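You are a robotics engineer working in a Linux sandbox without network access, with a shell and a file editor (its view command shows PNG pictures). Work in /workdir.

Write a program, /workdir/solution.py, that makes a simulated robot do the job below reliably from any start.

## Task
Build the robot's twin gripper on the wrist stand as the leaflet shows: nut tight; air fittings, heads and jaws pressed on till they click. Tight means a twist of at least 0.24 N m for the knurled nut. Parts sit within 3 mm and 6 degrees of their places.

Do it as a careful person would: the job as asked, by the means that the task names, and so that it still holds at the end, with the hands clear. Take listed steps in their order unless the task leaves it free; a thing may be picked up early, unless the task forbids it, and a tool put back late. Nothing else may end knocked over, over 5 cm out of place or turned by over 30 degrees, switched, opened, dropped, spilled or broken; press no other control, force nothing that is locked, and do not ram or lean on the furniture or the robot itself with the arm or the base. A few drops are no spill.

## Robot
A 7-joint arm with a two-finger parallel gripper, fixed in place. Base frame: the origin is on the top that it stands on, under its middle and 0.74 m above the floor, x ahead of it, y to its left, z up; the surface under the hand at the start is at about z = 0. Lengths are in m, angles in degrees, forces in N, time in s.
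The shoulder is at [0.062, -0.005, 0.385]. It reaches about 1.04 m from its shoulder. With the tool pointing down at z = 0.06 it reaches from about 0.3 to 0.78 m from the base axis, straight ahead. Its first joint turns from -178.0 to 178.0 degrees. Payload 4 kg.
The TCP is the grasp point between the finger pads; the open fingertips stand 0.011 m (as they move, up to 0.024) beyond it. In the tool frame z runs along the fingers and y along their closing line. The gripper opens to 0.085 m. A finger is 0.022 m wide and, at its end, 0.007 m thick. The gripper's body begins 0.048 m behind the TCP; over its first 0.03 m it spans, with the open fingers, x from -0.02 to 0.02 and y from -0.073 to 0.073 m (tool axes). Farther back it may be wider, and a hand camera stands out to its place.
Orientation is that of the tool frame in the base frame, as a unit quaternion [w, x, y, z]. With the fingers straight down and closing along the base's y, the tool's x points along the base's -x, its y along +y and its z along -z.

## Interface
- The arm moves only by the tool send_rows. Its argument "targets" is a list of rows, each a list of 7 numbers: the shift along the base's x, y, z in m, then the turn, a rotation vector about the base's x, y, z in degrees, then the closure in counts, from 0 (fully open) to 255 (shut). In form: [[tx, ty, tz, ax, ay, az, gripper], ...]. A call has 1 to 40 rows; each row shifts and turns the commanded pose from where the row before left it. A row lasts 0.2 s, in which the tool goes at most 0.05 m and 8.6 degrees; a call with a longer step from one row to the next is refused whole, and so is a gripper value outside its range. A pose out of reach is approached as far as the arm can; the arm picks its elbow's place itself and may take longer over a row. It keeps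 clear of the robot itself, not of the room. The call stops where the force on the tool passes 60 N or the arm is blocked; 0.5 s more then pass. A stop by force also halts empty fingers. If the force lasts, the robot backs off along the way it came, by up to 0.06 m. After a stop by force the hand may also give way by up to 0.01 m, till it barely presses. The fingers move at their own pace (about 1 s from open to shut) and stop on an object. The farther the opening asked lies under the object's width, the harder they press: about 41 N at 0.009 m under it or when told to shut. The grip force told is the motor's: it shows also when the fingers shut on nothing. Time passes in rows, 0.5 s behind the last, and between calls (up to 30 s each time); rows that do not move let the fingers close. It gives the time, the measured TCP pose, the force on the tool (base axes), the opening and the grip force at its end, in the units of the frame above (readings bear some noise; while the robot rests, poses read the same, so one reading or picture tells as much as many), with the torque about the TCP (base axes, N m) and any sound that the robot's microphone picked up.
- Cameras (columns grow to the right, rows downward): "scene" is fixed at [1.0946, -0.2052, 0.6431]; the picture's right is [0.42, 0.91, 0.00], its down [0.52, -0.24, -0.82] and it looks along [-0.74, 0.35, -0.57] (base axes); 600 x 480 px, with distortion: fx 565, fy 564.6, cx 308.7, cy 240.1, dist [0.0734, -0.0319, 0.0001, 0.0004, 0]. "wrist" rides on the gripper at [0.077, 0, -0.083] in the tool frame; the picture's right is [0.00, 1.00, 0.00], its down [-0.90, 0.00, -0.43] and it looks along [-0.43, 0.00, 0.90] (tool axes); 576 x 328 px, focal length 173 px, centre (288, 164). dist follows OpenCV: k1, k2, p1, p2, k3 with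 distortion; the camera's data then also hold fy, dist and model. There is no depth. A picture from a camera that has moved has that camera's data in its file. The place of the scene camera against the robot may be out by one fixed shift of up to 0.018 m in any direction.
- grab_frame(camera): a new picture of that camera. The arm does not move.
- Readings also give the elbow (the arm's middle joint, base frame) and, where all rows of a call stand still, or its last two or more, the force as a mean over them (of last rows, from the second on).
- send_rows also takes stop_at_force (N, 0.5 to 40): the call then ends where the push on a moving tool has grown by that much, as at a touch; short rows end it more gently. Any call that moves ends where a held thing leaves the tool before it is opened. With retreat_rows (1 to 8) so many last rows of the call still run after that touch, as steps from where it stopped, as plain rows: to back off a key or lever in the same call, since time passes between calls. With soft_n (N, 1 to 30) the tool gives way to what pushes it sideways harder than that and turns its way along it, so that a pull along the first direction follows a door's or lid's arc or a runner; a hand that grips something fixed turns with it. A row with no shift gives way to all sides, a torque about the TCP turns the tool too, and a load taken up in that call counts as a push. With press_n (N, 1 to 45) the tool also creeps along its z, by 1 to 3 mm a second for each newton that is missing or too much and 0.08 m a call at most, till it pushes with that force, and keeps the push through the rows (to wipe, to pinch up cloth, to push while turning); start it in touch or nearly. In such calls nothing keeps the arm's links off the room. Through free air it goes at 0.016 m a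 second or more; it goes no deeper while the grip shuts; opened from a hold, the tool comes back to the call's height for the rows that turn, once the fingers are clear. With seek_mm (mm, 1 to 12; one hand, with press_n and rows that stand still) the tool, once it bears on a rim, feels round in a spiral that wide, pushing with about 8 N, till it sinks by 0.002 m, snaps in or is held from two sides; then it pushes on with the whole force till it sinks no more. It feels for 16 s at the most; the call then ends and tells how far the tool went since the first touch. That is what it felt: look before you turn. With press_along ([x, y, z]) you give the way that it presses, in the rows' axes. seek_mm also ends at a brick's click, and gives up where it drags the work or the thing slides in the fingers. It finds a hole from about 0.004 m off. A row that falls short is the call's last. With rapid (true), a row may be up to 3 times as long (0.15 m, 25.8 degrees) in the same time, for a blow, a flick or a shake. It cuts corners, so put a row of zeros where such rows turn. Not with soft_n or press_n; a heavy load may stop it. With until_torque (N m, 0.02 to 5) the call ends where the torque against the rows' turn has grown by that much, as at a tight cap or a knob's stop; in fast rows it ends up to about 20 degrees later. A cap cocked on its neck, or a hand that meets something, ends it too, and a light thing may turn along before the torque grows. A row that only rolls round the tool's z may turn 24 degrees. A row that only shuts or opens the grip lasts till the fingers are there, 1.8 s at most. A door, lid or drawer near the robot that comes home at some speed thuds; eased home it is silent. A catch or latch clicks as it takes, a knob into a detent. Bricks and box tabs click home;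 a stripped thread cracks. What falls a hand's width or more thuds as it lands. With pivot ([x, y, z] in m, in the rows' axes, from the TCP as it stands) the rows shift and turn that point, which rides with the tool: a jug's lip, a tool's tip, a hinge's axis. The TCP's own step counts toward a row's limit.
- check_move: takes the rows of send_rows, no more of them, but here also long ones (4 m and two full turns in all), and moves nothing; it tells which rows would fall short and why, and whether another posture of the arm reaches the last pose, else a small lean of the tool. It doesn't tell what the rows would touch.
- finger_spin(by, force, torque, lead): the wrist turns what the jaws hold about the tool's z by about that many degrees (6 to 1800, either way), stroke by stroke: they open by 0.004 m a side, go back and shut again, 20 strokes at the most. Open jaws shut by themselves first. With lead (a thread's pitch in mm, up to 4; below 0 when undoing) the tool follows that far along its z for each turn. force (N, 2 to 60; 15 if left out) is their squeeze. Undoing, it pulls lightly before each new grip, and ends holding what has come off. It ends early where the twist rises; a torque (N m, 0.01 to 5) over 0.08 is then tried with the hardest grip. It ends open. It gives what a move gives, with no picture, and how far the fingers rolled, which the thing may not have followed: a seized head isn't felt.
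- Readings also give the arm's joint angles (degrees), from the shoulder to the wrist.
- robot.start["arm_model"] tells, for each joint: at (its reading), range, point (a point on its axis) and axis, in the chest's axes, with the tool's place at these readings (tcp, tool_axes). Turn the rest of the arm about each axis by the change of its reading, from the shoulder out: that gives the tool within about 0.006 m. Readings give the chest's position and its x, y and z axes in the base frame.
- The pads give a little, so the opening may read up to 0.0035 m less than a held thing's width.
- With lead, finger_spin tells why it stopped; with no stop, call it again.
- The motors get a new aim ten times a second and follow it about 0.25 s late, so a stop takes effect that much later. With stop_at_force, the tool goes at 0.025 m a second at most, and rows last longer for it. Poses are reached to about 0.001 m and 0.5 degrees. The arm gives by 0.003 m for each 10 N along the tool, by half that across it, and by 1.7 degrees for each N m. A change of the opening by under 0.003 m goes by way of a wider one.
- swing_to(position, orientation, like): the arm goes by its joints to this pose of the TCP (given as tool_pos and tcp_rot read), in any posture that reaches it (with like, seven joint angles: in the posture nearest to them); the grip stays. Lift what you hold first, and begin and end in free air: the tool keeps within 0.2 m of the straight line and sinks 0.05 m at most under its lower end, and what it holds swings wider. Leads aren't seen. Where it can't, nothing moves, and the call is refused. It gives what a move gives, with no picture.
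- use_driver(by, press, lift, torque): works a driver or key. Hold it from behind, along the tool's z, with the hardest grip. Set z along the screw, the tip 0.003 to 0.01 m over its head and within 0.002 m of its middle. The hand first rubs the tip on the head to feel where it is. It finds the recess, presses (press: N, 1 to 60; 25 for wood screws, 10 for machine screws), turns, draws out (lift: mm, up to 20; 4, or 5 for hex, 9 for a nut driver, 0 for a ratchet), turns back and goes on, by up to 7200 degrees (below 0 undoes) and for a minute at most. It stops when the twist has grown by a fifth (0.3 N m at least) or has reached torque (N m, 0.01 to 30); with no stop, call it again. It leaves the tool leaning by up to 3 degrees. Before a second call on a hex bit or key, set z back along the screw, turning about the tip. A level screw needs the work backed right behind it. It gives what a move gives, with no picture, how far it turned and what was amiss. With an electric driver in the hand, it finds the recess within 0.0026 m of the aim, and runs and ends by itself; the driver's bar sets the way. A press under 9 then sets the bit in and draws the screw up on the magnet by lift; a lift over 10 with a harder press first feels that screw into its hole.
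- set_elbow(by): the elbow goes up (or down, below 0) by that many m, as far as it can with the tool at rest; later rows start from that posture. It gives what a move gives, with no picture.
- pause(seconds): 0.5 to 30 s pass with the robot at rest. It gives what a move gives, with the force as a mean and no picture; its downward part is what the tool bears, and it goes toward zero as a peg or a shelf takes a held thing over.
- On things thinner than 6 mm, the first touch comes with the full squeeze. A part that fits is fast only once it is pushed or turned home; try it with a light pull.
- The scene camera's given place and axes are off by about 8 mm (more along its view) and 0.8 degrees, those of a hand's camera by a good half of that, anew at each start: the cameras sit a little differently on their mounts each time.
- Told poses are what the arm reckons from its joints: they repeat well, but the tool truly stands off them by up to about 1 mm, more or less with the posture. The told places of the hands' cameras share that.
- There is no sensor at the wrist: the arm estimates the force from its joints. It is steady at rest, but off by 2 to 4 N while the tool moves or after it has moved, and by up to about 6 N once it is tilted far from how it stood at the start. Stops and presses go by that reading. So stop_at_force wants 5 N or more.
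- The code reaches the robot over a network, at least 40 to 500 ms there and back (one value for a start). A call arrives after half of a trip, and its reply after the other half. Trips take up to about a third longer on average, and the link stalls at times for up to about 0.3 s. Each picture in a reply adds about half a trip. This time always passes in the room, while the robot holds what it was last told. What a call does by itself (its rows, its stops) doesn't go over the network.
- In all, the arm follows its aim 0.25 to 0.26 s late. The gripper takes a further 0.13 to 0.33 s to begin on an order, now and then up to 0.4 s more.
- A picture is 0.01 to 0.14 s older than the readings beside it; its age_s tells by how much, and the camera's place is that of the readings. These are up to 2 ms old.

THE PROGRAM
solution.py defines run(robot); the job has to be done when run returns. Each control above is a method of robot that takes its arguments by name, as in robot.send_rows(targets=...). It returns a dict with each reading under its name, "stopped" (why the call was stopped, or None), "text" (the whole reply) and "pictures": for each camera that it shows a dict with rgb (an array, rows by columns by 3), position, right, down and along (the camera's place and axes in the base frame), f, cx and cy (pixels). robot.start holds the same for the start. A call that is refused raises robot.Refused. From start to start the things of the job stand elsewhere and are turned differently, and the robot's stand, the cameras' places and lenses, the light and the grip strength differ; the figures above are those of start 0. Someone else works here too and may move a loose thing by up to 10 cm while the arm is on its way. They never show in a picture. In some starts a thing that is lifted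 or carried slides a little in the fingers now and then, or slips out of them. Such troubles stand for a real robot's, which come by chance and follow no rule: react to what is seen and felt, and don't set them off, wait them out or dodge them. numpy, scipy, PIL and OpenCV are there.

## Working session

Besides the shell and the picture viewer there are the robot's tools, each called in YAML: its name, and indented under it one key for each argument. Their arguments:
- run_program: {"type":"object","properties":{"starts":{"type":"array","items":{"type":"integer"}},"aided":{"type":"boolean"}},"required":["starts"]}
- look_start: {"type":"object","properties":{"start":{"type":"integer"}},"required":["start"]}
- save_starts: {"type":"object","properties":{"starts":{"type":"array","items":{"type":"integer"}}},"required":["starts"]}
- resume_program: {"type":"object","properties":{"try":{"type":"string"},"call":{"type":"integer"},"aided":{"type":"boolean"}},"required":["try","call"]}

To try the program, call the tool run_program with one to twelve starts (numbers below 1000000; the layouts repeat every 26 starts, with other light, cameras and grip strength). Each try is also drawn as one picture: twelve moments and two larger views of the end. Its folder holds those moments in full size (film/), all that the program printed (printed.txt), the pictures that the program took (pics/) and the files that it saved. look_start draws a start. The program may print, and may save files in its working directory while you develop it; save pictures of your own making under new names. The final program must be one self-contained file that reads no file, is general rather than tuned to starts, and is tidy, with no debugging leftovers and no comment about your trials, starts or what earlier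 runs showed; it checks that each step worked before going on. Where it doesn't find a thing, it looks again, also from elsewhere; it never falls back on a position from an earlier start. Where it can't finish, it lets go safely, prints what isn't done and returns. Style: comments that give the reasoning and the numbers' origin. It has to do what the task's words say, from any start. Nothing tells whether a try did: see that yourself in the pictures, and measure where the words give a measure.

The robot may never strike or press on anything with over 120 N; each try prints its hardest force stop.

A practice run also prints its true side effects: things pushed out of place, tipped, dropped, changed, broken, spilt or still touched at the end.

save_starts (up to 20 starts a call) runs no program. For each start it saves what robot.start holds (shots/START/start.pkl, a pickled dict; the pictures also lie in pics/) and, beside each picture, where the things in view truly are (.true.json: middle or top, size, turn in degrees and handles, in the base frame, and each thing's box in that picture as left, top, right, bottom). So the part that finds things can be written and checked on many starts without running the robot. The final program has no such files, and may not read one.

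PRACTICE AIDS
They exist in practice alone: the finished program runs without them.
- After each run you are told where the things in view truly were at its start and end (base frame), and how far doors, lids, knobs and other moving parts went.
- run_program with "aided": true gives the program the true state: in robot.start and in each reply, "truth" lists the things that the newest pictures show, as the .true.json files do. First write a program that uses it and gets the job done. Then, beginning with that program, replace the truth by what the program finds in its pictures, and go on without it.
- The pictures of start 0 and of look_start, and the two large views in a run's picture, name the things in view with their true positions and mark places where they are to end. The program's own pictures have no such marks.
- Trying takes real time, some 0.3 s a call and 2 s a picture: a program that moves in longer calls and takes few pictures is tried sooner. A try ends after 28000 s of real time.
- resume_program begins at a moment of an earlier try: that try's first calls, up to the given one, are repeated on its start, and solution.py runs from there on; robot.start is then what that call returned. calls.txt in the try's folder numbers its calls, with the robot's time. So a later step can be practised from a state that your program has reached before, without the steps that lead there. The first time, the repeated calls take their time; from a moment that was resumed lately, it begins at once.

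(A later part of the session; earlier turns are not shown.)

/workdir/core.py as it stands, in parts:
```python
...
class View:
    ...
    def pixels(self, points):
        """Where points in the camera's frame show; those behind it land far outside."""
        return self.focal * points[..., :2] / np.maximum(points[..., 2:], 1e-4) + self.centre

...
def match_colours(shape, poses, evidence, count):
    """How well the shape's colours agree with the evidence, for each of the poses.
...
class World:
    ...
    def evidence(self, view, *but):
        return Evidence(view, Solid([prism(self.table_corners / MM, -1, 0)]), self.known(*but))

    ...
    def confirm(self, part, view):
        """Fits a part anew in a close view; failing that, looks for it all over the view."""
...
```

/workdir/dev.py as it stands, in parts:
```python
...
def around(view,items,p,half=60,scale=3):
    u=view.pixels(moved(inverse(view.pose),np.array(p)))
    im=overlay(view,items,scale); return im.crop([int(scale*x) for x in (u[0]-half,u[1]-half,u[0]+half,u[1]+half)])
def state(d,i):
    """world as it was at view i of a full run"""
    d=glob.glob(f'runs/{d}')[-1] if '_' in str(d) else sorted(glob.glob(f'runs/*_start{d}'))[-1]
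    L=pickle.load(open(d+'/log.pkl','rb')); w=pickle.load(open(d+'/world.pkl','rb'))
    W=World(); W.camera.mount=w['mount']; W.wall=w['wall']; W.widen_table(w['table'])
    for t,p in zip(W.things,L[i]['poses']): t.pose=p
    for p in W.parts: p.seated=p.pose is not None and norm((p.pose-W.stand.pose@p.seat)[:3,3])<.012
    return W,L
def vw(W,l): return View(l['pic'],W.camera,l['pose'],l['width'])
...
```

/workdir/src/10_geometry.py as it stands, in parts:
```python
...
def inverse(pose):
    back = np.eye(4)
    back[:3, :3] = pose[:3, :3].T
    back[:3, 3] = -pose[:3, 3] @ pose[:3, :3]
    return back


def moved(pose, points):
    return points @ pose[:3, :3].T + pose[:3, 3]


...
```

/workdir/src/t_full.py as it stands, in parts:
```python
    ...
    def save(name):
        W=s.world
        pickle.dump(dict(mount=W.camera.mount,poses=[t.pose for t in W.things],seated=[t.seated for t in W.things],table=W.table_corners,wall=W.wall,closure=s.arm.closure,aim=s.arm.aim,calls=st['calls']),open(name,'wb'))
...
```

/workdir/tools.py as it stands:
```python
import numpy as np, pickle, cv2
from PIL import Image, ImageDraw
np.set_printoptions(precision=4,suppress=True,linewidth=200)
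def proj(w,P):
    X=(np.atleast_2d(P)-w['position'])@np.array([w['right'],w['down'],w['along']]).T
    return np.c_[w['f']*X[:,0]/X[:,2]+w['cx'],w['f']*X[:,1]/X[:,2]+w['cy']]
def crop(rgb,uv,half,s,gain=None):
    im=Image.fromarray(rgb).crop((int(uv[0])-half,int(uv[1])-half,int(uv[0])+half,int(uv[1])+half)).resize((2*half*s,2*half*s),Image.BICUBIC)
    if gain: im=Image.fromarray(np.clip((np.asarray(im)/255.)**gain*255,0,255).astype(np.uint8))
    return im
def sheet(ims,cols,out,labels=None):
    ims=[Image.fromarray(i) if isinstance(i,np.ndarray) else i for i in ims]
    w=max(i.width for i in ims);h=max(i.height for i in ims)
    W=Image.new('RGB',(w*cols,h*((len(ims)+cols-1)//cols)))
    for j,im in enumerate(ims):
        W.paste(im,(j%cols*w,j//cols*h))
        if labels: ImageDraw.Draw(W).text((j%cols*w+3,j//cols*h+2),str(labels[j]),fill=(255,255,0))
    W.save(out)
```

run_program:
  starts: [148,149,150,151,152,153,154,155]
  aided: true

```text
start 148: the program ran to its end; ended at 328 s after 199 calls; force stops 0; side effects: none; picture: runs/020_start148/film.png
truly, at the start (base frame, m): thick dowel middle [0.507, -0.465, 0.016], turned 6.0 degrees; thin dowel middle [0.356, -0.254, 0.016], turned 107.0 degrees; carrier bar middle [0.367, 0.132, 0.011], turned 12.0 degrees; thick washer middle [0.215, -0.488, 0.005], turned 100.0 degrees; knurled nut middle [0.273, -0.405, 0.011], turned -83.0 degrees; air fitting middle [0.21, -0.439, 0.019], turned 54.0 degrees; air fitting middle [0.184, -0.546, 0.019], turned 173.0 degrees; blue gripper head middle [0.271, -0.053, 0.028], turned 35.0 degrees; black vee jaw middle [0.421, -0.116, 0.022], turned 171.0 degrees; black vee jaw middle [0.231, 0.213, 0.022], turned 169.0 degrees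; orange gripper head middle [0.096, -0.169, 0.028], turned 83.0 degrees; white vee jaw middle [0.408, -0.303, 0.022], turned 160.0 degrees; white vee jaw middle [0.289, -0.631, 0.022], turned 3.0 degrees; dowel holder middle [0.35, -0.47, 0.008], turned -90.0 degrees
truly, at the end (base frame, m): thick dowel middle [0.08, -0.34, 0.016], turned -37.0 degrees; thin dowel middle [0.356, -0.254, 0.016], turned 107.0 degrees; carrier bar middle [0.367, 0.132, 0.011], turned 12.0 degrees; thick washer middle [0.215, -0.488, 0.005], turned 100.0 degrees; knurled nut middle [0.273, -0.405, 0.011], turned -83.0 degrees; air fitting middle [0.21, -0.439, 0.019], turned 54.0 degrees; air fitting middle [0.184, -0.546, 0.019], turned 173.0 degrees; blue gripper head middle [0.271, -0.053, 0.028], turned 35.0 degrees; black vee jaw middle [0.421, -0.116, 0.022], turned 171.0 degrees; black vee jaw middle [0.231, 0.213, 0.022], turned 169.0 degrees; orange gripper head middle [0.096, -0.169, 0.028], turned 83.0 degrees; white vee jaw middle [0.408, -0.303, 0.022], turned 160.0 degrees; white vee jaw middle [0.289, -0.631, 0.022], turned 3.0 degrees; dowel holder middle [0.35, -0.47, 0.008], turned -90.0 degrees
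Trying again: the thick dowel slipped out of the fingers.
FAIL Stuck("the thick dowel couldn't be fitted")
calls 199 t 328 cpu 57 seated 0

start 149: the program ran to its end; ended at 4336 s after 1946 calls; force stops 0; side effects: none; picture: runs/020_start149/film.png
truly, at the start (base frame, m): thick dowel middle [0.704, 0.016, 0.016], turned 139.0 degrees; thin dowel middle [0.579, 0.063, 0.016], turned 148.0 degrees; carrier bar middle [0.144, 0.312, 0.011], turned -1.0 degrees; thick washer middle [0.332, 0.178, 0.005], turned -17.0 degrees; knurled nut middle [0.343, 0.319, 0.011], turned 159.0 degrees; air fitting middle [0.825, 0.144, 0.019], turned 38.0 degrees; air fitting middle [0.6, 0.14, 0.019], turned -25.0 degrees; blue gripper head middle [0.493, 0.014, 0.028], turned 164.0 degrees; black vee jaw middle [0.444, 0.325, 0.022], turned -11.0 degrees; black vee jaw middle [0.193, 0.223, 0.022], turned 80.0 degrees; orange gripper head middle [0.922, 0.184, 0.028], turned -26.0 degrees; white vee jaw middle [0.643, 0.224, 0.022], turned 79.0 degrees; white vee jaw middle [0.74, 0.14, 0.022], turned 61.0 degrees; leaflet middle [0.515, 0.482, 0.133], turned -2.0 degrees
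truly, at the end (base frame, m): thick dowel middle [0.419, 0.195, 0.063], turned 160.0 degrees; thin dowel middle [0.481, 0.195, 0.063], turned 166.0 degrees; carrier bar middle [0.45, 0.195, 0.071], turned 0.0 degrees; thick washer middle [0.45, 0.195, 0.077], turned -54.0 degrees; knurled nut middle [0.45, 0.195, 0.093], turned 118.0 degrees; air fitting middle [0.563, 0.195, 0.082], turned 61.0 degrees; blue gripper head middle [0.381, 0.195, 0.1], turned -180.0 degrees; black vee jaw middle [0.381, 0.167, 0.138], turned 0.0 degrees; black vee jaw middle [0.381, 0.223, 0.138], turned -180.0 degrees; orange gripper head middle [0.509, 0.312, 0.042], turned -9.0 degrees; white vee jaw middle [0.515, 0.35, 0.07], turned 171.0 degrees; white vee jaw middle [0.515, 0.35, 0.014], turned 171.0 degrees; dowel holder middle [0.72, 0.3, 0.008], turned 0.0 degrees
Trying again: the black vee jaw slipped out of the fingers.
Trying again: the black vee jaw doesn't stay where it is seen.
Trying again: the black vee jaw doesn't stay where it is seen.
Trying again: the black vee jaw doesn't stay where it is seen.
Trying again: the black vee jaw doesn't stay where it is seen.
Trying again: the black vee jaw doesn't stay where it is seen.
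Trying again: the black vee jaw doesn't stay where it is seen.
Trying again: the black vee jaw doesn't stay where it is seen.
Trying again: the white vee jaw didn't stay in its seat.
FAIL Stuck('the white vee jaw is nowhere to be seen')
calls 1946 t 4335 cpu 911 seated 12

start 150: the program ran to its end; ended at 2086 s after 1095 calls; force stops 0; side effects: none; picture: runs/020_start150/film.png
truly, at the start (base frame, m): thick dowel middle [0.561, -0.124, 0.016], turned 115.0 degrees; thin dowel middle [0.505, 0.142, 0.016], turned -121.0 degrees; carrier bar middle [0.773, 0.531, 0.011], turned -102.0 degrees; thick washer middle [0.404, 0.17, 0.005], turned 24.0 degrees; knurled nut middle [0.613, 0.342, 0.011], turned 143.0 degrees; air fitting middle [0.462, 0.328, 0.019], turned -3.0 degrees; air fitting middle [0.645, 0.207, 0.019], turned 28.0 degrees; blue gripper head middle [0.578, 0.398, 0.028], turned -52.0 degrees; black vee jaw middle [0.653, 0.378, 0.022], turned 145.0 degrees; black vee jaw middle [0.745, 0.306, 0.022], turned 53.0 degrees; orange gripper head middle [0.2, 0.148, 0.028], turned 129.0 degrees; white vee jaw middle [0.468, 0.116, 0.022], turned 117.0 degrees; white vee jaw middle [0.37, 0.3, 0.022], turned 170.0 degrees
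truly, at the end (base frame, m): thick dowel middle [0.549, 0.273, 0.063], turned 176.0 degrees; thin dowel middle [0.505, 0.229, 0.063], turned -102.0 degrees; carrier bar middle [0.527, 0.251, 0.071], turned -135.0 degrees; thick washer middle [0.404, 0.17, 0.005], turned 24.0 degrees; knurled nut middle [0.42, 0.44, 0.011], turned 155.0 degrees; air fitting middle [0.462, 0.328, 0.019], turned -3.0 degrees; air fitting middle [0.645, 0.207, 0.019], turned 28.0 degrees; blue gripper head middle [0.28, 0.4, 0.028], turned -30.0 degrees; black vee jaw middle [0.653, 0.378, 0.022], turned 145.0 degrees; black vee jaw middle [0.745, 0.306, 0.022], turned 53.0 degrees; orange gripper head middle [0.2, 0.148, 0.028], turned 129.0 degrees; white vee jaw middle [0.468, 0.116, 0.022], turned 117.0 degrees; white vee jaw middle [0.37, 0.3, 0.022], turned 170.0 degrees; dowel holder middle [0.41, -0.014, 0.008], turned -135.0 degrees; leaflet middle [0.742, 0.055, 0.133], turned -130.0 degrees
Trying again: the thick washer doesn't stay where it is seen.
Trying again: the thick washer doesn't stay where it is seen.
Trying again: the thick washer doesn't stay where it is seen.
Trying again: the thick washer doesn't stay where it is seen.
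Trying again: the thick washer doesn't stay where it is seen.
Trying again: the thick washer doesn't stay where it is seen.
Trying again: the thick washer doesn't stay where it is seen.
Trying again: the thick washer doesn't stay where it is seen.
Trying again: the thick washer doesn't stay where it is seen.
Trying again: the thick washer doesn't stay where it is seen.
FAIL Stuck("the thick washer couldn't be fitted")
calls 1095 t 2086 cpu 329 seated 3

start 151: the program ran to its end; ended at 910 s after 423 calls; force stops 0; side effects: none; picture: runs/020_start151/film.png
truly, at the start (base frame, m): thick dowel middle [0.258, 0.138, 0.016], turned 79.0 degrees; thin dowel middle [0.515, -0.101, 0.016], turned 99.0 degrees; carrier bar middle [0.176, 0.341, 0.011], turned 110.0 degrees; thick washer middle [0.46, -0.185, 0.005], turned -69.0 degrees; knurled nut middle [0.283, 0.061, 0.011], turned 176.0 degrees; air fitting middle [0.724, -0.104, 0.019], turned 24.0 degrees; air fitting middle [0.792, -0.114, 0.019], turned -147.0 degrees; blue gripper head middle [0.231, -0.1, 0.028], turned -22.0 degrees; black vee jaw middle [0.297, -0.048, 0.022], turned -24.0 degrees; black vee jaw middle [0.342, 0.13, 0.022], turned 123.0 degrees; orange gripper head middle [0.751, -0.266, 0.028], turned 114.0 degrees; white vee jaw middle [0.599, -0.274, 0.022], turned 105.0 degrees; white vee jaw middle [0.496, -0.259, 0.022], turned -61.0 degrees
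truly, at the end (base frame, m): thick dowel middle [0.364, -0.017, 0.063], turned 42.0 degrees; thin dowel middle [0.408, -0.061, 0.063], turned 90.0 degrees; carrier bar middle [0.386, -0.039, 0.071], turned -45.0 degrees; thick washer middle [0.386, -0.039, 0.077], turned -53.0 degrees; knurled nut middle [0.385, -0.039, 0.093], turned 118.0 degrees; air fitting middle [0.306, 0.041, 0.081], turned 116.0 degrees; air fitting middle [0.466, -0.118, 0.081], turned -147.0 degrees; blue gripper head middle [0.337, 0.01, 0.1], turned 136.0 degrees; black vee jaw middle [0.123, -0.066, 0.009], turned 19.0 degrees; black vee jaw middle [0.317, -0.01, 0.138], turned 135.0 degrees; orange gripper head middle [0.435, -0.087, 0.1], turned 136.0 degrees; white vee jaw middle [0.599, -0.274, 0.022], turned 105.0 degrees; white vee jaw middle [0.496, -0.259, 0.022], turned -61.0 degrees; leaflet middle [0.612, 0.169, 0.133], turned -45.0 degrees
Trying again: the air fitting slipped out of the fingers.
Trying again: the blue gripper head slipped out of the fingers.
Trying again: the blue gripper head slipped out of the fingers.
Trying again: the black vee jaw slipped out of the fingers.
FAIL Stuck('there is no way to grasp the black vee jaw where it is')
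calls 423 t 910 cpu 129 seated 10

start 152: the program ran to its end; ended at 753 s after 326 calls; force stops 0; side effects: none; picture: runs/020_start152/film.png
truly, at the start (base frame, m): thick dowel middle [0.103, -0.618, 0.016], turned 7.0 degrees; thin dowel middle [-0.034, -0.477, 0.016], turned 67.0 degrees; carrier bar middle [0.225, -0.092, 0.011], turned -81.0 degrees; thick washer middle [0.053, -0.559, 0.005], turned -122.0 degrees; knurled nut middle [0.157, -0.468, 0.011], turned -39.0 degrees; air fitting middle [0.049, -0.368, 0.019], turned 83.0 degrees; air fitting middle [0.371, -0.57, 0.019], turned 98.0 degrees; blue gripper head middle [0.123, -0.15, 0.028], turned -74.0 degrees; black vee jaw middle [0.258, -0.289, 0.022], turned 171.0 degrees; black vee jaw middle [0.049, -0.242, 0.022], turned 3.0 degrees; orange gripper head middle [0.444, -0.681, 0.028], turned 132.0 degrees; white vee jaw middle [0.136, -0.752, 0.022], turned 57.0 degrees; white vee jaw middle [0.191, -0.532, 0.022], turned -133.0 degrees
truly, at the end (base frame, m): thick dowel middle [0.145, -0.319, 0.063], turned 36.0 degrees; thin dowel middle [0.145, -0.381, 0.063], turned 90.0 degrees; carrier bar middle [0.145, -0.351, 0.071], turned -90.0 degrees; thick washer middle [0.144, -0.35, 0.077], turned -102.0 degrees; knurled nut middle [0.145, -0.35, 0.093], turned -37.0 degrees; air fitting middle [0.146, -0.464, 0.081], turned 76.0 degrees; blue gripper head middle [0.145, -0.282, 0.1], turned -90.0 degrees; black vee jaw middle [0.117, -0.282, 0.138], turned 90.0 degrees; black vee jaw middle [0.173, -0.281, 0.138], turned 90.0 degrees; orange gripper head middle [0.146, -0.42, 0.1], turned 90.0 degrees; white vee jaw middle [0.174, -0.42, 0.138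], turned 90.0 degrees; white vee jaw middle [0.118, -0.42, 0.138], turned -90.0 degrees; dowel holder middle [0.25, -0.62, 0.008], turned -90.0 degrees; leaflet middle [0.438, -0.326, 0.133], turned -96.0 degrees
calls 326 t 753 cpu 84 seated 13

start 153: the program ran to its end; ended at 1416 s after 745 calls; force stops 0; side effects: grip washer is still touched; picture: runs/020_start153/film.png
truly, at the start (base frame, m): thick dowel middle [0.668, 0.26, 0.016], turned -87.0 degrees; thin dowel middle [0.781, 0.554, 0.016], turned -30.0 degrees; carrier bar middle [0.3, 0.26, 0.011], turned 35.0 degrees; thick washer middle [0.549, 0.07, 0.005], turned -162.0 degrees; knurled nut middle [0.633, 0.151, 0.011], turned -1.0 degrees; air fitting middle [0.736, 0.542, 0.019], turned 23.0 degrees; air fitting middle [0.552, 0.283, 0.019], turned -74.0 degrees; blue gripper head middle [0.35, 0.077, 0.028], turned -70.0 degrees; black vee jaw middle [0.351, 0.199, 0.022], turned -62.0 degrees; black vee jaw middle [0.397, 0.164, 0.022], turned -14.0 degrees; orange gripper head middle [0.6, 0.384, 0.028], turned 164.0 degrees; white vee jaw middle [0.613, 0.283, 0.022], turned 23.0 degrees; white vee jaw middle [0.576, 0.628, 0.022], turned -10.0 degrees; leaflet middle [0.253, 0.473, 0.133], turned 45.0 degrees
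truly, at the end (base frame, m): thick dowel middle [0.441, 0.222, 0.063], turned -74.0 degrees; thin dowel middle [0.485, 0.266, 0.063], turned -103.0 degrees; carrier bar middle [0.463, 0.245, 0.071], turned 45.0 degrees; thick washer middle [0.464, 0.237, 0.126], turned -134.0 degrees; knurled nut middle [0.633, 0.151, 0.011], turned -1.0 degrees; air fitting middle [0.736, 0.542, 0.019], turned 23.0 degrees; air fitting middle [0.552, 0.283, 0.019], turned -74.0 degrees; blue gripper head middle [0.35, 0.077, 0.028], turned -70.0 degrees; black vee jaw middle [0.461, -0.04, 0.022], turned -110.0 degrees; orange gripper head middle [0.6, 0.384, 0.028], turned 164.0 degrees; white vee jaw middle [0.613, 0.283, 0.022], turned 23.0 degrees; white vee jaw middle [0.576, 0.628, 0.022], turned -10.0 degrees; leaflet middle [0.253, 0.473, 0.133], turned 45.0 degrees; dowel holder middle [0.58, 0.509, 0.008], turned 45.0 degrees
Trying again: the thick dowel slipped out of the fingers.
Trying again: the thick dowel slipped out of the fingers.
Trying again: the arm was stopped on its way: stopped in row 1: the held thing left the tool; the commanded pose is now the measured one.
Trying again: the thin dowel doesn't stay where it is seen.
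Trying again: the thin dowel doesn't stay where it is seen.
Trying again: the thin dowel doesn't stay where it is seen.
Trying again: the thin dowel doesn't stay where it is seen.
Trying again: the thin dowel didn't stay in its seat.
Trying again: the thick washer can't be fitted as it is held.
FAIL Stuck('there is no place to put the thick washer down')
calls 745 t 1416 cpu 232 seated 3

start 154: the program ran to its end; ended at 966 s after 356 calls; force stops 0; side effects: none; picture: runs/020_start154/film.png
truly, at the start (base frame, m): thick dowel middle [0.653, 0.12, 0.016], turned 1.0 degrees; thin dowel middle [0.736, 0.243, 0.016], turned -168.0 degrees; carrier bar middle [0.166, 0.267, 0.011], turned -2.0 degrees; thick washer middle [0.581, 0.203, 0.005], turned 0.0 degrees; knurled nut middle [0.373, 0.286, 0.011], turned -176.0 degrees; air fitting middle [0.879, 0.24, 0.019], turned -69.0 degrees; air fitting middle [0.625, 0.033, 0.019], turned 132.0 degrees; blue gripper head middle [0.396, 0.013, 0.028], turned -92.0 degrees; black vee jaw middle [0.17, 0.088, 0.022], turned 43.0 degrees; black vee jaw middle [0.289, 0.17, 0.022], turned 125.0 degrees; orange gripper head middle [0.505, 0.054, 0.028], turned 78.0 degrees; white vee jaw middle [0.568, 0.121, 0.022], turned 54.0 degrees; white vee jaw middle [0.514, 0.301, 0.022], turned 132.0 degrees; leaflet middle [0.507, 0.498, 0.133], turned -2.0 degrees
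truly, at the end (base frame, m): thick dowel middle [0.419, 0.195, 0.063], turned 20.0 degrees; thin dowel middle [0.481, 0.195, 0.063], turned -137.0 degrees; carrier bar middle [0.45, 0.195, 0.071], turned 0.0 degrees; thick washer middle [0.451, 0.195, 0.077], turned 4.0 degrees; knurled nut middle [0.45, 0.195, 0.093], turned 148.0 degrees; air fitting middle [0.56, 0.197, 0.08], turned -63.0 degrees; blue gripper head middle [0.381, 0.195, 0.1], turned 0.0 degrees; black vee jaw middle [0.381, 0.223, 0.138], turned -1.0 degrees; black vee jaw middle [0.381, 0.167, 0.138], turned -180.0 degrees; orange gripper head middle [0.519, 0.195, 0.1], turned -180.0 degrees; white vee jaw middle [0.519, 0.223, 0.138], turned -180.0 degrees; white vee jaw middle [0.519, 0.167, 0.138], turned -180.0 degrees; leaflet middle [0.507, 0.498, 0.133], turned -2.0 degrees; dowel holder middle [0.72, 0.3, 0.008], turned 0.0 degrees
Trying again: the thick dowel didn't stay in its seat.
calls 356 t 965 cpu 83 seated 13

start 155: the program ran to its end; ended at 846 s after 320 calls; force stops 0; side effects: none; picture: runs/020_start155/film.png
truly, at the start (base frame, m): thick dowel middle [0.712, 0.121, 0.016], turned -1.0 degrees; thin dowel middle [0.489, 0.419, 0.016], turned -122.0 degrees; carrier bar middle [0.916, 0.188, 0.011], turned -158.0 degrees; thick washer middle [0.512, 0.32, 0.005], turned -39.0 degrees; knurled nut middle [0.516, 0.102, 0.011], turned 146.0 degrees; air fitting middle [0.204, 0.247, 0.019], turned -39.0 degrees; air fitting middle [0.452, 0.234, 0.019], turned 31.0 degrees; blue gripper head middle [0.851, -0.002, 0.028], turned -136.0 degrees; black vee jaw middle [0.619, 0.101, 0.022], turned -75.0 degrees; black vee jaw middle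 [0.756, 0.209, 0.022], turned 35.0 degrees; orange gripper head middle [0.365, 0.25, 0.028], turned 140.0 degrees; white vee jaw middle [0.44, 0.18, 0.022], turned 132.0 degrees; white vee jaw middle [0.288, 0.327, 0.022], turned -80.0 degrees
truly, at the end (base frame, m): thick dowel middle [0.581, 0.205, 0.063], turned 1.0 degrees; thin dowel middle [0.519, 0.205, 0.063], turned -140.0 degrees; carrier bar middle [0.55, 0.205, 0.071], turned -180.0 degrees; thick washer middle [0.55, 0.205, 0.077], turned -52.0 degrees; knurled nut middle [0.55, 0.205, 0.093], turned 150.0 degrees; air fitting middle [0.437, 0.205, 0.081], turned -60.0 degrees; air fitting middle [0.663, 0.205, 0.081], turned 60.0 degrees; blue gripper head middle [0.619, 0.205, 0.1], turned 180.0 degrees; black vee jaw middle [0.619, 0.233, 0.138], turned 0.0 degrees; black vee jaw middle [0.619, 0.177, 0.138], turned 0.0 degrees; orange gripper head middle [0.481, 0.205, 0.1], turned 180.0 degrees; white vee jaw middle [0.481, 0.233, 0.138], turned 179.0 degrees; white vee jaw middle [0.481, 0.177, 0.138], turned 0.0 degrees; dowel holder middle [0.28, 0.1, 0.008], turned -180.0 degrees; leaflet middle [0.493, -0.089, 0.133], turned -179.0 degrees
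calls 320 t 846 cpu 109 seated 13
```

```bash
cd /workdir; sort -k2 -n v/mem.txt | tail -2; awk 'NR%12==0' v/mem.txt | head -12; cut -c1-210 runs/020_start148/log.txt | head -40
```

```text
21:01:59 1480 33 5.11
21:02:19 1501 33 5.93
21:03:40 1424 33 3.88
21:07:41 1292 29 0.99
21:11:41 1306 29 0.84
21:15:42 1182 25 0.89
21:19:42 929 13 1.35
21:23:43 775 9 0.50
21:27:43 800 9 0.48
21:31:43 809 9 0.27
21:35:43 632 5 0.09
21:39:44 620 5 0.08
21:43:44 645 5 0.30
21:47:44 675 5 0.15
[36 53s] calibrated 0.8270849957380251
[36 53s] STEP thick dowel cpu 27
[40 80s] confirm v8 thick dowel [ 508.4 -465.     0. ] moved [-1.5 -0.5  0. ] err (array([-0.1, -0.6,  0. ]), 0) cost 2.2 lean 10 spin -65 seat True w16 off0 pitch 0
[43 86s] closed 16.0 None F [ 1.2 -1.8  1.3]
[44 91s]   * send_rows {} stopped in row 21: the held thing left the tool; the commanded pose is now the measured one thud
[44 91s] PRINT Trying again: the thick dowel slipped out of the fingers.
[58 110s] recovered v12 thick dowel 0 (array([ 406.4, -219.8,    8. ]), 'up', [-1.0, 0.0, 0.0], 'flat', np.True_, 'err', (array([ 0.6, -0.2,  0. ]), 0)) cpu 33
[71 131s] confirm v13 thick dowel [ 406.4 -219.8    8. ] moved [-0.3  0.5  0. ] err (array([0.6, 0.1, 0. ]), 0) cost 12.0 lean 40 spin -117 seat False w16 off0 pitch 0
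[74 137s] closed 15.6 None F [ 1.5 -1.2  0. ]
[82 152s] held v14 [ 0.4 -0.   0.1] 0.6  [ 0.7 -0.3 -2.3] 0.6 0.65 err before (array([-0.4, -0.1, -0.1]), 0)
[84 156s] push [ 0.5 -0.3  0. ] aim [ 0.   0.  -1.5] F [ 0.8 -2.   4.9] thud 15.6
[91 165s] confirm v15 thick dowel [  80. -340.   32.] moved [ 0.6 -0.5  0. ] err (array([-0.4, -0.5,  0. ]), 0) cost 6.4 lean 0 spin -48 seat False w16 off0 pitch 0
[94 171s] closed 16.0 None F [ 0.8 -2.1  0.6]
[97 175s] held v16 [-0.3  0.3  0. ] 0.63  [-0.9 -0.1 -0.4] 0.63 0.62 err before (array([-0.1, -0.7,  0.1]), 0)
[99 179s] push [ 0.2  0.1 -0.1] aim [ 0.   0.  -1.5] F [ 0.8 -0.8  3.2] thud 16.0
[105 185s] confirm v17 thick dowel [  80. -340.   32.] moved [ 0.3 -0.1  0. ] err (array([ 0.3, -0.1,  0. ]), 0) cost 6.4 lean 0 spin -53 seat False w16 off0 pitch 0
[108 191s] closed 16.0 None F [ 1.8 -1.7  1.4]
[111 196s] held v18 [-0.1  0.1 -0. ] 0.61  [-0.9 -0.5 -0.6] 0.61 0.62 err before (array([-0.3, -0.5,  0.6]), 0)
[113 199s] push [-0.4 -0.3  0.4] aim [ 0.   0.  -1.5] F [ 0.9 -0.3  6.5] thud 16.0
[119 206s] confirm v19 thick dowel [  80. -340.   32.] moved [-0.6 -0.5  0. ] err (array([-0.6, -0.5,  0. ]), 0) cost 6.4 lean 0 spin -53 seat False w16 off0 pitch 0
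[122 212s] closed 16.0 None F [ 1.9 -1.8  1. ]
[125 217s] held v20 [-0.3  0.3 -0. ] 0.63  [-0.6  0.1 -0.6] 0.63 0.65 err before (array([-0.1,  0.1, -0.1]), 0)
[127 221s] push [-0.2 -0.6  0.2] aim [ 0.   0.  -1.5] F [ 2.9 -1.8  4.6] thud 16.0
[133 228s] confirm v21 thick dowel [  80. -340.   32.] moved [-0.1 -1.1  0. ] err (array([-0.1, -1.1,  0. ]), 0) cost 6.4 lean 0 spin -53 seat False w16 off0 pitch 0
[136 233s] closed 15.6 None F [ 2.4 -1.5  0. ]
[139 238s] held v22 [-0.2  0.2 -0.1] 0.57  [-1.  -0.3 -1. ] 0.57 0.62 err before (array([-0.2, -0.4,  0.1]), 0)
[141 242s] push [ 0.2 -0.5  0.2] aim [ 0.   0.  -1.5] F [ 1.8 -0.4  4.4] thud 15.6
[147 248s] confirm v23 thick dowel [  80. -340.   32.] moved [-0.1 -0.6  0. ] err (array([-0.1, -0.6,  0. ]), 0) cost 6.4 lean 0 spin -53 seat False w16 off0 pitch 0
[150 254s] closed 15.6 None F [ 2.2 -0.1 -0.1]
[153 259s] held v24 [-0.3  0.2  0. ] 0.64  [-0.9 -0.3 -0.3] 0.64 0.65 err before (array([-0. , -0.1, -0.2]), 0)
[155 262s] push [0.5 0.1 0.4] aim [ 0.   0.  -1.5] F [ 3.  -0.6  4.2] thud 15.6
[161 269s] confirm v25 thick dowel [  80. -340.   32.] moved [0.6 0.2 0. ] err (array([-0.4,  0.2,  0. ]), 0) cost 6.4 lean 0 spin -53 seat False w16 off0 pitch 0
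[164 274s] closed 15.6 None F [ 2.6 -1.7 -0.2]
[167 279s] held v26 [-0.1 -0.1 -0. ] 0.62  [-0.2 -0.2 -0.4] 0.62 0.63 err before (array([-0.1,  0.2, -0.6]), 0)
[169 283s] push [ 0.  -0.4  0.2] aim [ 0.   0.  -1.5] F [ 1.1 -1.8  3.9] thud 15.6
[175 289s] confirm v27 thick dowel [  80. -340.   32.] moved [-0.1 -0.7  0. ] err (array([-0.1, -0.7,  0. ]), 0) cost 6.4 lean 0 spin -53 seat False w16 off0 pitch 0
[178 295s] closed 15.6 None F [ 1.8 -0.8  1.1]
[181 300s] held v28 [-0.2  0.2 -0.1] 0.61  [-0.6  0.  -0.7] 0.61 0.61 err before (array([-0.8, -1. ,  0. ]), 0)
[183 304s] push [0.3 0.1 0.4] aim [ 0.   0.  -1.5] F [ 1.5 -1.1  5.5] thud 15.6
[189 310s] confirm v29 thick dowel [  80. -340.   32.] moved [ 0.3 -0.3  0. ] err (array([-0.7, -0.3,  0. ]), 0) cost 6.4 lean 0 spin -53 seat False w16 off0 pitch 0
```

```bash
cd /workdir && grep -n -A14 "STEP thick washer" runs/020_start150/log.txt | cut -c1-200; echo; grep -n -B3 -A12 "slipped" runs/020_start149/log.txt | cut -c1-220 | head -40
```

```text
35:[152 330s] STEP thick washer cpu 84
36-[156 337s] confirm v23 thick washer [404.5 169.7   0.1] moved None err None cost 1.8 lean 0 spin -18 seat True w30 off0 pitch 0
37-[175 373s] recovered v26 thick washer 0 (array([404.3, 169.7,   0.1]), 'up', [0.0, 0.0, 1.0], 'flat', np.True_, 'err', (array([ 0.3, -0.3,  0.1]), 0)) cpu 91
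38-[179 381s] confirm v27 thick washer [404.3 169.7   0.1] moved None err None cost 1.8 lean 0 spin -12 seat True w30 off0 pitch 0
39-[201 421s] recovered v30 thick washer 0 (array([404.3, 169.9,   0.1]), 'up', [0.0, 0.0, 1.0], 'flat', np.True_, 'err', (array([ 0.3, -0.1,  0.1]), 0)) cpu 98
40-[205 429s] confirm v31 thick washer [404.3 169.9   0.1] moved None err None cost 1.8 lean 0 spin -17 seat True w30 off0 pitch 0
41-[225 466s] recovered v34 thick washer 0 (array([404.1, 169.6,   0.1]), 'up', [0.0, 0.0, 1.0], 'flat', np.True_, 'err', (array([ 0.1, -0.4,  0.1]), 0)) cpu 105
42-[229 476s] confirm v35 thick washer [404.1 169.6   0.1] moved None err None cost 2.0 lean 0 spin -9 seat True w30 off0 pitch 0
43-[229 476s] PRINT Trying again: the thick washer doesn't stay where it is seen.
44-[249 513s] recovered v38 thick washer 0 (array([404.4, 169.8,   0.1]), 'up', [0.0, 0.0, 1.0], 'flat', np.True_, 'err', (array([ 0.4, -0.2,  0.1]), 0)) cpu 112
45-[253 522s] confirm v39 thick washer [404.4 169.8   0.1] moved None err None cost 1.8 lean 0 spin -11 seat True w30 off0 pitch 0
46-[272 558s] recovered v42 thick washer 0 (array([404. , 169.9,   0.1]), 'up', [0.0, 0.0, 1.0], 'flat', np.True_, 'err', (array([ 0. , -0.1,  0.1]), 0)) cpu 119
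47-[276 567s] confirm v43 thick washer [404.  169.9   0.1] moved None err None cost 1.8 lean 0 spin -21 seat True w30 off0 pitch 0
48-[295 603s] recovered v46 thick washer 0 (array([404.2, 169.9,   0.1]), 'up', [0.0, 0.0, 1.0], 'flat', np.True_, 'err', (array([ 0.2, -0.1,  0.1]), 0)) cpu 125
49-[299 611s] confirm v47 thick washer [404.2 169.9   0.1] moved None err None cost 1.8 lean 0 spin -12 seat True w30 off0 pitch 0

102-[331 841s] confirm v58 black vee jaw [443.3 325.4   0.1] moved [0.1 0.3 0. ] err (array([-0.6,  0.7,  0. ]), 0.7) cost 0.8 lean 0 spin 39 seat True w28 off0 pitch 0
103-[334 848s] closed 28.1 None F [-0.6  0.4  0.1]
104-[335 850s]   * send_rows {} stopped in row 8: the held thing left the tool; the commanded pose is now the measured one None
105:[335 850s] PRINT Trying again: the black vee jaw slipped out of the fingers.
106-[350 876s] recovered v62 black vee jaw 0 (array([443.2, 326.2,   0.1]), 'up', [0.0, 0.0, 1.0], 'flat', np.True_, 'err', (array([0.2, 0.2, 0. ]), 0.6)) cpu 98
107-[362 901s] confirm v63 black vee jaw [443.2 326.2   0.1] moved [-0.3  0.2  0. ] err (array([-0.1,  0.4,  0. ]), 0.4) cost 1.1 lean 0 spin 39 seat True w28 off0 pitch 0
108-[365 908s] closed 28.1 None F [-0.9  2.5  0.8]
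109-[368 913s] held v64 [ 0.2  0.3 -0.3] 0.48  [ 1.3  1.5 -0.7] 0.48 0.55 err before (array([ 0.5,  0.3, -0.1]), 0.0)
110-[368 913s] seat v64 [-0.3  0.3 -0.7 -0.2] 0.73 held err (array([ 0.5, -0. , -0.4]), 0.0)
111-[370 918s] push [-0.3  0.4  2.2] aim [0. 0. 3.] F [-0.4  1.8 -2.2]  28.1
112-[371 920s]   * send_rows {} None snap
113-[371 920s] push [0.  0.2 1. ] aim [ 0.  0. -4.] F [-2.4 -0.7  9.1] snap 28.1
114-[374 924s] height v65 [-0.1  0.  -1.2] 0.7 err (array([-0.1,  0.3, -0. ]), 0.1)
115-[374 924s] STEP black vee jaw cpu 99
116-[380 934s] confirm v66 black vee jaw [192.6 223.5   0.1] moved None err None cost 1.2 lean 10 spin -56 seat True w28 off0 pitch 0
117-[406 989s] recovered v73 black vee jaw 0 None cpu 115
```

```bash
cd /workdir && cat > t8.py <<'EOF'
from dev import *
import sys
# why confirm failed: t8.py run:view:partindex ...
ims=[]
for a in sys.argv[1:]:
    d,i,k=a.split(':'); i=int(i); W,L=state(d,i); p=W.parts[int(k)]; v=vw(W,L[i]); W.views=[v]
    core.DEBUG=lambda *a: print('   ',np.round(a[2:8],3).tolist(),((a[1]-was)[:3,3]*1000).round(1))
    was=p.pose; print(a,p.kind.name,'bright',v.brightness); 
    ims.append(around(v,[(p.kind.shape,was)],p.middle,50,4)); ims.append(around(v,[],p.middle,50,4))
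    E=W.evidence(v,p); im=Image.fromarray(np.uint8(np.dstack([E.foreign*255,E.telling*120,0*E.telling]))).resize((576*4,328*4),0); u=v.pixels(moved(inverse(v.pose),p.middle)); ims.append(im.crop([int(4*x) for x in (u[0]-50,u[1]-50,u[0]+50,u[1]+50)]))
    print('   raw',match_colours(p.kind.shape,was[None],[E],300)[:,0].round())
    W.confirm(p,v)
o=Image.new('RGB',(1200,400*(len(ims)//3))); [o.paste(im,(400*(i%3),400*(i//3))) for i,im in enumerate(ims)]; o.save('v/a.png')
EOF
export OMP_NUM_THREADS=1; grep -h "moved None" runs/020_start153/log.txt | head -3 | cut -c1-200; python t8.py 020_start150:23:3 020_start149:66:10
```

```text
[194 376s] confirm v30 thin dowel [781.4 554.5   0. ] moved None err None cost 10.0 lean 35 spin -10 seat True w12 off0 pitch 0
[220 418s] confirm v34 thin dowel [780.5 554.4   0. ] moved None err None cost 9.9 lean 35 spin -2 seat True w12 off0 pitch 0
[243 458s] confirm v38 thin dowel [780.2 554.1   0. ] moved None err None cost 9.9 lean 35 spin 2 seat True w12 off0 pitch 0
020_start150:23:3 thick washer bright 89.88115692138672
   raw [  0.   0. 693.]
020_start149:66:10 black vee jaw bright 99.09396362304688
   raw [ 821. 1125. 1125.]
    [814.045, 1131.093, 0.483, 1.0, 0.0, -0.0] [0.2 0.2 0. ]
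    [826.038, 1130.846, 0.451, 1.0, 0.0, -0.0] [0.1 0.3 0. ]
    [823.995, 1130.67, 0.529, 1.0, 0.0, -0.0] [0.2 0.4 0. ]
    [693.112, 1194.086, 0.263, 1.0, 0.005, -0.0] [3.4 1.  0. ]
    [588.074, 1103.794, 0.234, 1.0, 0.069, -0.0] [4.8 0.6 0. ]
    [633.081, 1105.64, 0.26, 1.0, 0.038, -0.0] [ 0.8 -1.2  0. ]
```

View /workdir/v/a.png

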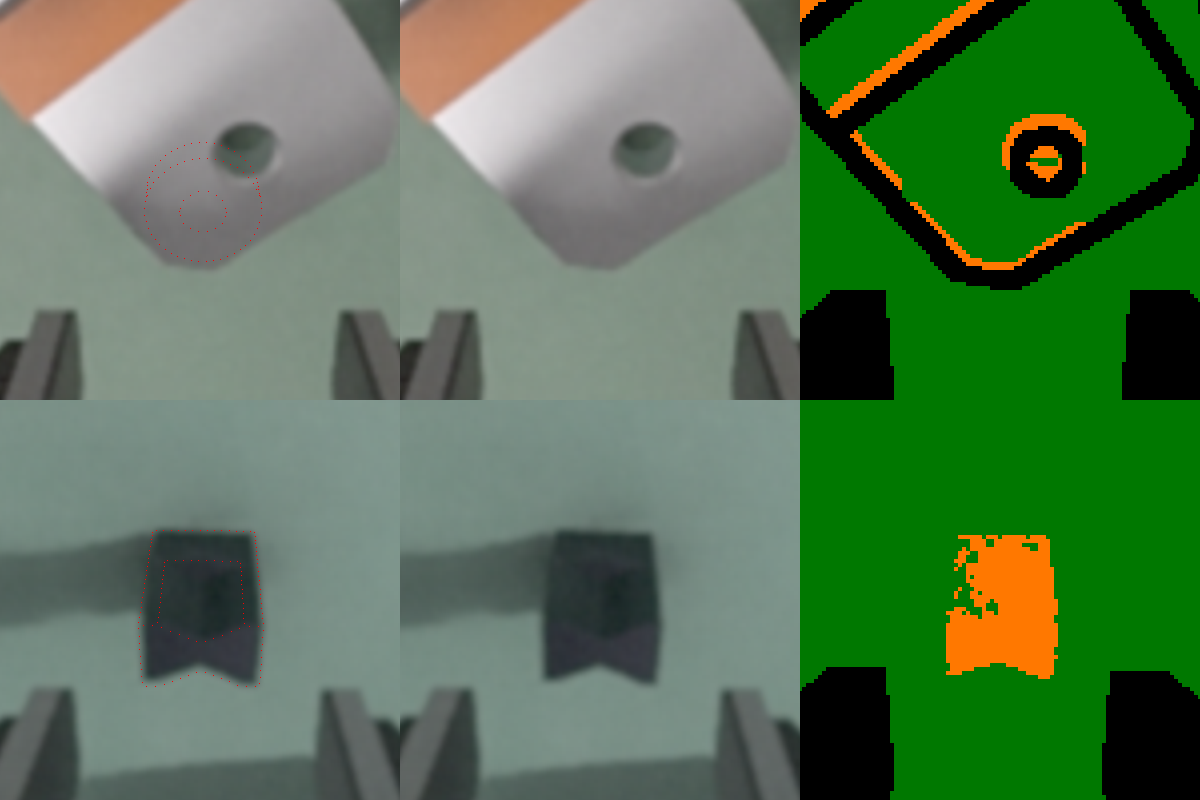

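```bash
cd /workdir && cut -c1-200 runs/020_start153/log.txt | sed -n '2,34p;/didn.t stay/,$p' | grep -v -E "^ |Traceback" | head -75
```

```text
[40 85s] STEP thick dowel cpu 32
[44 94s] confirm v9 thick dowel [667.5 260.1   0. ] moved [ 0.2 -0.4  0. ] err (array([-0.2, -0.2,  0. ]), 0) cost 1.9 lean 0 spin 64 seat True w16 off0 pitch 0
[47 100s] closed 16.1 None F [ 0.6 -2.2 -1.1]
[48 102s]   * send_rows {} stopped in row 8: the held thing left the tool; the commanded pose is now the measured one None
[48 102s] PRINT Trying again: the thick dowel slipped out of the fingers.
[62 122s] recovered v13 thick dowel 0 (array([653.2, 261.1,   8. ]), 'up', [-1.0, 0.0, 0.0], 'flat', np.True_, 'err', (array([0.2, 0.4, 0. ]), 0)) cpu 39
[68 141s] confirm v14 thick dowel [653.2 261.1   8. ] moved [-0.  -0.3  0. ] err (array([0.2, 0.2, 0. ]), 0) cost 16.8 lean 10 spin -27 seat False w16 off0 pitch 90
[71 147s] closed 15.6 None F [-0.1 -0.6  2. ]
[74 154s] held v15 [-0.   0.1 -0. ] 0.63  [ 0.8  0.9 -1. ] 0.63 0.66 err before (array([-0.2,  0.5,  0.1]), 0)
[76 159s] push [ 0.3  0.5 -0.1] aim [ 0.   0.  -1.5] F [-1.6 -2.2  2. ]  15.6
[82 167s] confirm v16 thick dowel [472.3 -50.3   8. ] moved [0.5 0.  0. ] err (array([0.5, 0. , 0. ]), 0) cost 10.2 lean 35 spin -23 seat False w16 off0 pitch 0
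[85 173s] closed 15.6 None F [ 1.3 -1.5 -0.5]
[99 200s] held v17 [ 6.4 -2.  -0.4] 0.86 slid [ 6.4 -2.  -0.4] 0.7 0.86 err before (array([ 0.1, -0.2,  0.2]), 0)
[101 204s] push [ 0.4  0.4 -1.3] aim [ 0.   0.  -1.5] F [ 1.  -0.6  0. ]  15.1
[113 226s] confirm v18 thick dowel [460. -40.  32.] moved [-0.7 -1.   0. ] err (array([ 0.3, -0. ,  0. ]), 0) cost 6.5 lean 0 spin 76 seat False w16 off0 pitch 0
[116 233s] closed 15.6 None F [ 0.9 -2.8 -0.6]
[119 238s] held v19 [ 0.1  0.3 -0.1] 0.76  [1.6 1.6 0.8] 0.76 0.8 err before (array([-0.1, -0.3,  0.2]), 0)
[121 242s] push [ 0.5  0.1 -0.2] aim [ 0.   0.  -1.5] F [ 2.6 -0.3  2.2]  15.6
[127 249s] confirm v20 thick dowel [460. -40.  32.] moved [0.3 0.4 0. ] err (array([0.3, 0.4, 0. ]), 0) cost 6.4 lean 0 spin 66 seat False w16 off0 pitch 0
[130 255s] closed 15.6 None F [ 1.  -0.5 -0.2]
[131 258s] PRINT Trying again: the thick dowel slipped out of the fingers.
[132 259s]   * send_rows {} stopped in row 1: the held thing left the tool; the commanded pose is now the measured one None
[132 259s] PRINT Trying again: the arm was stopped on its way: stopped in row 1: the held thing left the tool; the commanded pose is now the measured one.
[147 281s] recovered v24 thick dowel 0 (array([419.6, -19. ,   8. ]), 'up', [-1.0, 0.0, 0.0], 'flat', np.True_, 'err', (array([ 0.7, -0.6,  0. ]), 0)) cpu 58
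[151 289s] confirm v25 thick dowel [419.6 -19.    8. ] moved [0.6 0.5 0. ] err (array([ 1.2, -0.2,  0. ]), 0) cost 10.2 lean 35 spin -16 seat False w16 off0 pitch 0
[154 295s] closed 15.6 None F [ 1.1 -0.4  0.8]
[167 321s] held v26 [0.3 0.3 0.2] 0.7  [ 6.7 -1.8 -0.1] 0.7 0.79 err before (array([-0.1,  0.2,  1. ]), 0)
[169 325s] push [0.4 0.2 0.6] aim [ 0.   0.  -1.5] F [ 0.2 -2.8  2.7]  15.6
[177 346s] confirm v27 thick dowel [460. -40.   0.] moved [0.7 1.3 0. ] err (array([-0.3,  0.3,  0. ]), 0) cost 1.7 lean 0 spin 76 seat True w16 off0 pitch 0
[180 352s] closed 15.6 None F [ 1.2 -2.2 -0.8]
[183 358s] held v28 [-0.3  0.5  0. ] 0.83  [0.9 1.5 0.4] 0.83 0.88 err before (array([ 0.4,  0.8, -0.1]), 0)
[183 358s] seat v28 [-0.1 -0.3  0.1 -0. ] 0.9 held err (array([0.4, 0.2, 0.2]), 0)
[185 363s] push [ 0.3 -0.2  0.1] aim [ 0.   0.  -1.5] F [-0.5 -2.6  4.8]  15.6
[634 1162s] PRINT Trying again: the thin dowel didn't stay in its seat.
[649 1184s] recovered v118 thin dowel 0 (array([485. , 266.3,  47.4]), 'up', [0.02, -0.0, 1.0], 'flat', np.False_, 'err', (array([0.2, 0.1, 0.4]), 0)) cpu 176
[653 1201s] confirm v119 thin dowel [485.  266.3  47.4] moved [ 0.4  0.7 -0.3] err (array([0.3, 0.6, 0. ]), 0) cost 3.9 lean 1 spin 4 seat True w12 off0 pitch 0
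[656 1207s] closed 11.7 None F [ 0.5 -1.3 -2.7]
[659 1211s] held v120 [-0.2  0.3 -0.1] 0.81  [ 0.1  0.6 -0.6] 0.81 0.82 err before (array([0.8, 0.1, 0.2]), 0)
[659 1211s] seat v120 [ 0.3 -0.1  0.5  0.1] 0.85 held err (array([ 0.5, -0. ,  0.4]), 0)
[661 1216s] push [ 0.1  0.2 -0.2] aim [ 0.   0.  -1.5] F [-0.9 -2.4  3.7]  11.7
[664 1219s] height v121 [0.6 0.3 2.6] 0.74 err (array([0.1, 0.2, 0. ]), 0)
[664 1219s] STEP carrier bar cpu 184
[667 1252s] confirm v122 black vee jaw [351.1 199.6   0.1] moved [ 0.1 -0.1  0. ] err (array([0.2, 0.6, 0. ]), 0.3) cost 6.4 lean 5 spin -7 seat False w28 off0 pitch 0
[670 1259s] closed 28.1 None F [-0.7 -1.4  0. ]
[673 1264s] held v123 [ 0.3  0.2 -0.5] 0.57  [ 1.3  0.9 -0.5] 0.57 0.59 err before (array([-0.3, -0.1,  0.5]), 0.1)
[675 1269s] push [ 0.4  0.  -0.1] aim [ 0.   0.  -1.5] F [-4.  -3.   2.3]  28.1
[683 1280s] confirm v124 black vee jaw [396.9 163.9   0.1] moved [0.1 0.1 0. ] err (array([-0., -0.,  0.]), -0.4) cost 6.5 lean 0 spin 49 seat False w28 off0 pitch 0
[686 1286s] closed 28.1 None F [ 0.8 -1.1 -1.1]
[689 1293s] held v125 [ 0.2  0.5 -0.5] 0.5  [ 1.5  1.5 -0.2] 0.5 0.57 err before (array([0. , 0.3, 0.1]), 0.0)
[691 1297s] push [ 0.3 -0.2 -0. ] aim [ 0.   0.  -1.5] F [-0.3 -1.3  1.5]  28.1
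[697 1306s] confirm v126 carrier bar [299.9 260.6   0.1] moved [-0.1 -0.1  0. ] err (array([-0.2,  0.5, -0.4]), 0.2) cost 1.2 lean 0 spin -12 seat True w44 off0 pitch 0
[700 1313s] closed 43.9 None F [ 1.1 -4.  -1.1]
[703 1317s] held v127 [0.4 0.3 0.1] 0.72  [ 1.1  0.7 -0.2] 0.72 0.72 err before (array([ 0.5,  0.1, -0.1]), 0.2)
[703 1317s] seat v127 [ 0.5  0.2  0.3 -0.3] 0.91 held err (array([ 0.3, -0.1, -0.4]), 0.2)
[705 1324s] push [ 0.1 -0.2 -0.6] aim [ 0.   0.  -1.5] F [-1.2 -1.6  1.4]  43.9
[708 1327s] height v128 [ 0.2  0.3 -0.4] 0.87 err (array([ 0.1, -0.7, -0.5]), -0.0)
[708 1327s] STEP thick washer cpu 230
[712 1332s] confirm v129 thick washer [549.1  70.2   0.1] moved [ 0.4 -0.1  0. ] err (array([0.5, 0. , 0.1]), 0) cost 1.8 lean 0 spin 7 seat True w30 off0 pitch 0
[715 1339s] closed 29.9 None F [ 0.8 -1.4 -0.5]
[718 1344s] held v130 [2.6 2.7 1. ] 0.79 slid [2.6 2.7 1. ] 0.6 0.79 err before (array([0. , 0.5, 0.4]), 0)
[718 1344s] seat v130 [ 0.3 -0.1 -0.2 -0.2] 0.83 held err (array([-1.8, -1.3, -2.2]), 0)
[720 1345s] held v131 [2.5 2.8 1.3] 0.79 slid [2.5 2.8 1.3] 0.56 0.79 err before (array([-1.1, -1.4, -2.7]), 0)
[720 1345s] seat v131 [ 0.7  0.  -0.1 -0.1] 0.82 held err (array([-1.1, -1.5, -2.7]), 0)
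[722 1350s]   * send_rows {'stop_at_force': 10} stopped in row 11: the force on the tool changed by as much as was asked; the commanded pose now lies on the row's line, as far along as the tool got No
[722 1350s] push [-0.1  0.3 17.4] aim [ 0.   0.  17.4] F [-1.6 -2.4 -2.9]  29.9
[724 1353s]   * send_rows {'stop_at_force': 15} stopped in row 9: the force on the tool changed by as much as was asked; the commanded pose now lies on the row's line, as far along as the tool got Non
[724 1353s] push [ 0.7  0.  15. ] aim [ 0.  0. 15.] F [-0.1 -0.4 -0.5]  29.9
[726 1357s]   * send_rows {'stop_at_force': 20} stopped in row 9: the force on the tool changed by as much as was asked; the commanded pose now lies on the row's line, as far along as the tool got Non
[726 1357s] push [ 0.1  0.2 13.2] aim [ 0.   0.  13.2] F [ 1.  -1.5  0.1]  29.9
[728 1373s]   * send_rows {'press_n': 12, 'seek_mm': 4, 'press_along': [0, 0, -1]} stopped in row 10: it sank and bears again, or is held from two sides; the commanded pose is now the measured one Non
[728 1373s] push [11.1  7.1  6.7] aim [11.1  7.1  6.7] F [ 1.3 -2.8  0.2]  29.9
[732 1378s] held v132 [  0.    0.4 -18.2] 0.68 slid [  0.    0.4 -18.2] 0.36 0.68 err before (array([-1. , -1.3, -5.5]), 0)
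[732 1378s] seat v132 [ 0.5  0.1 -0.5 -0.1] 0.81 held err (array([-0.9, -1.2, -2.6]), 0)
[734 1381s] held v133 [  1.5   1.5 -15. ] 0.66 slid [  1.5   1.5 -15. ] 0.32 0.66 err before (array([-0.6, -0.3, -3.8]), 0)
[734 1381s] seat v133 [ 0.4 -0.  -0.1 -0.1] 0.81 held err (array([-1.1, -0.8, -5.1]), 0)
```

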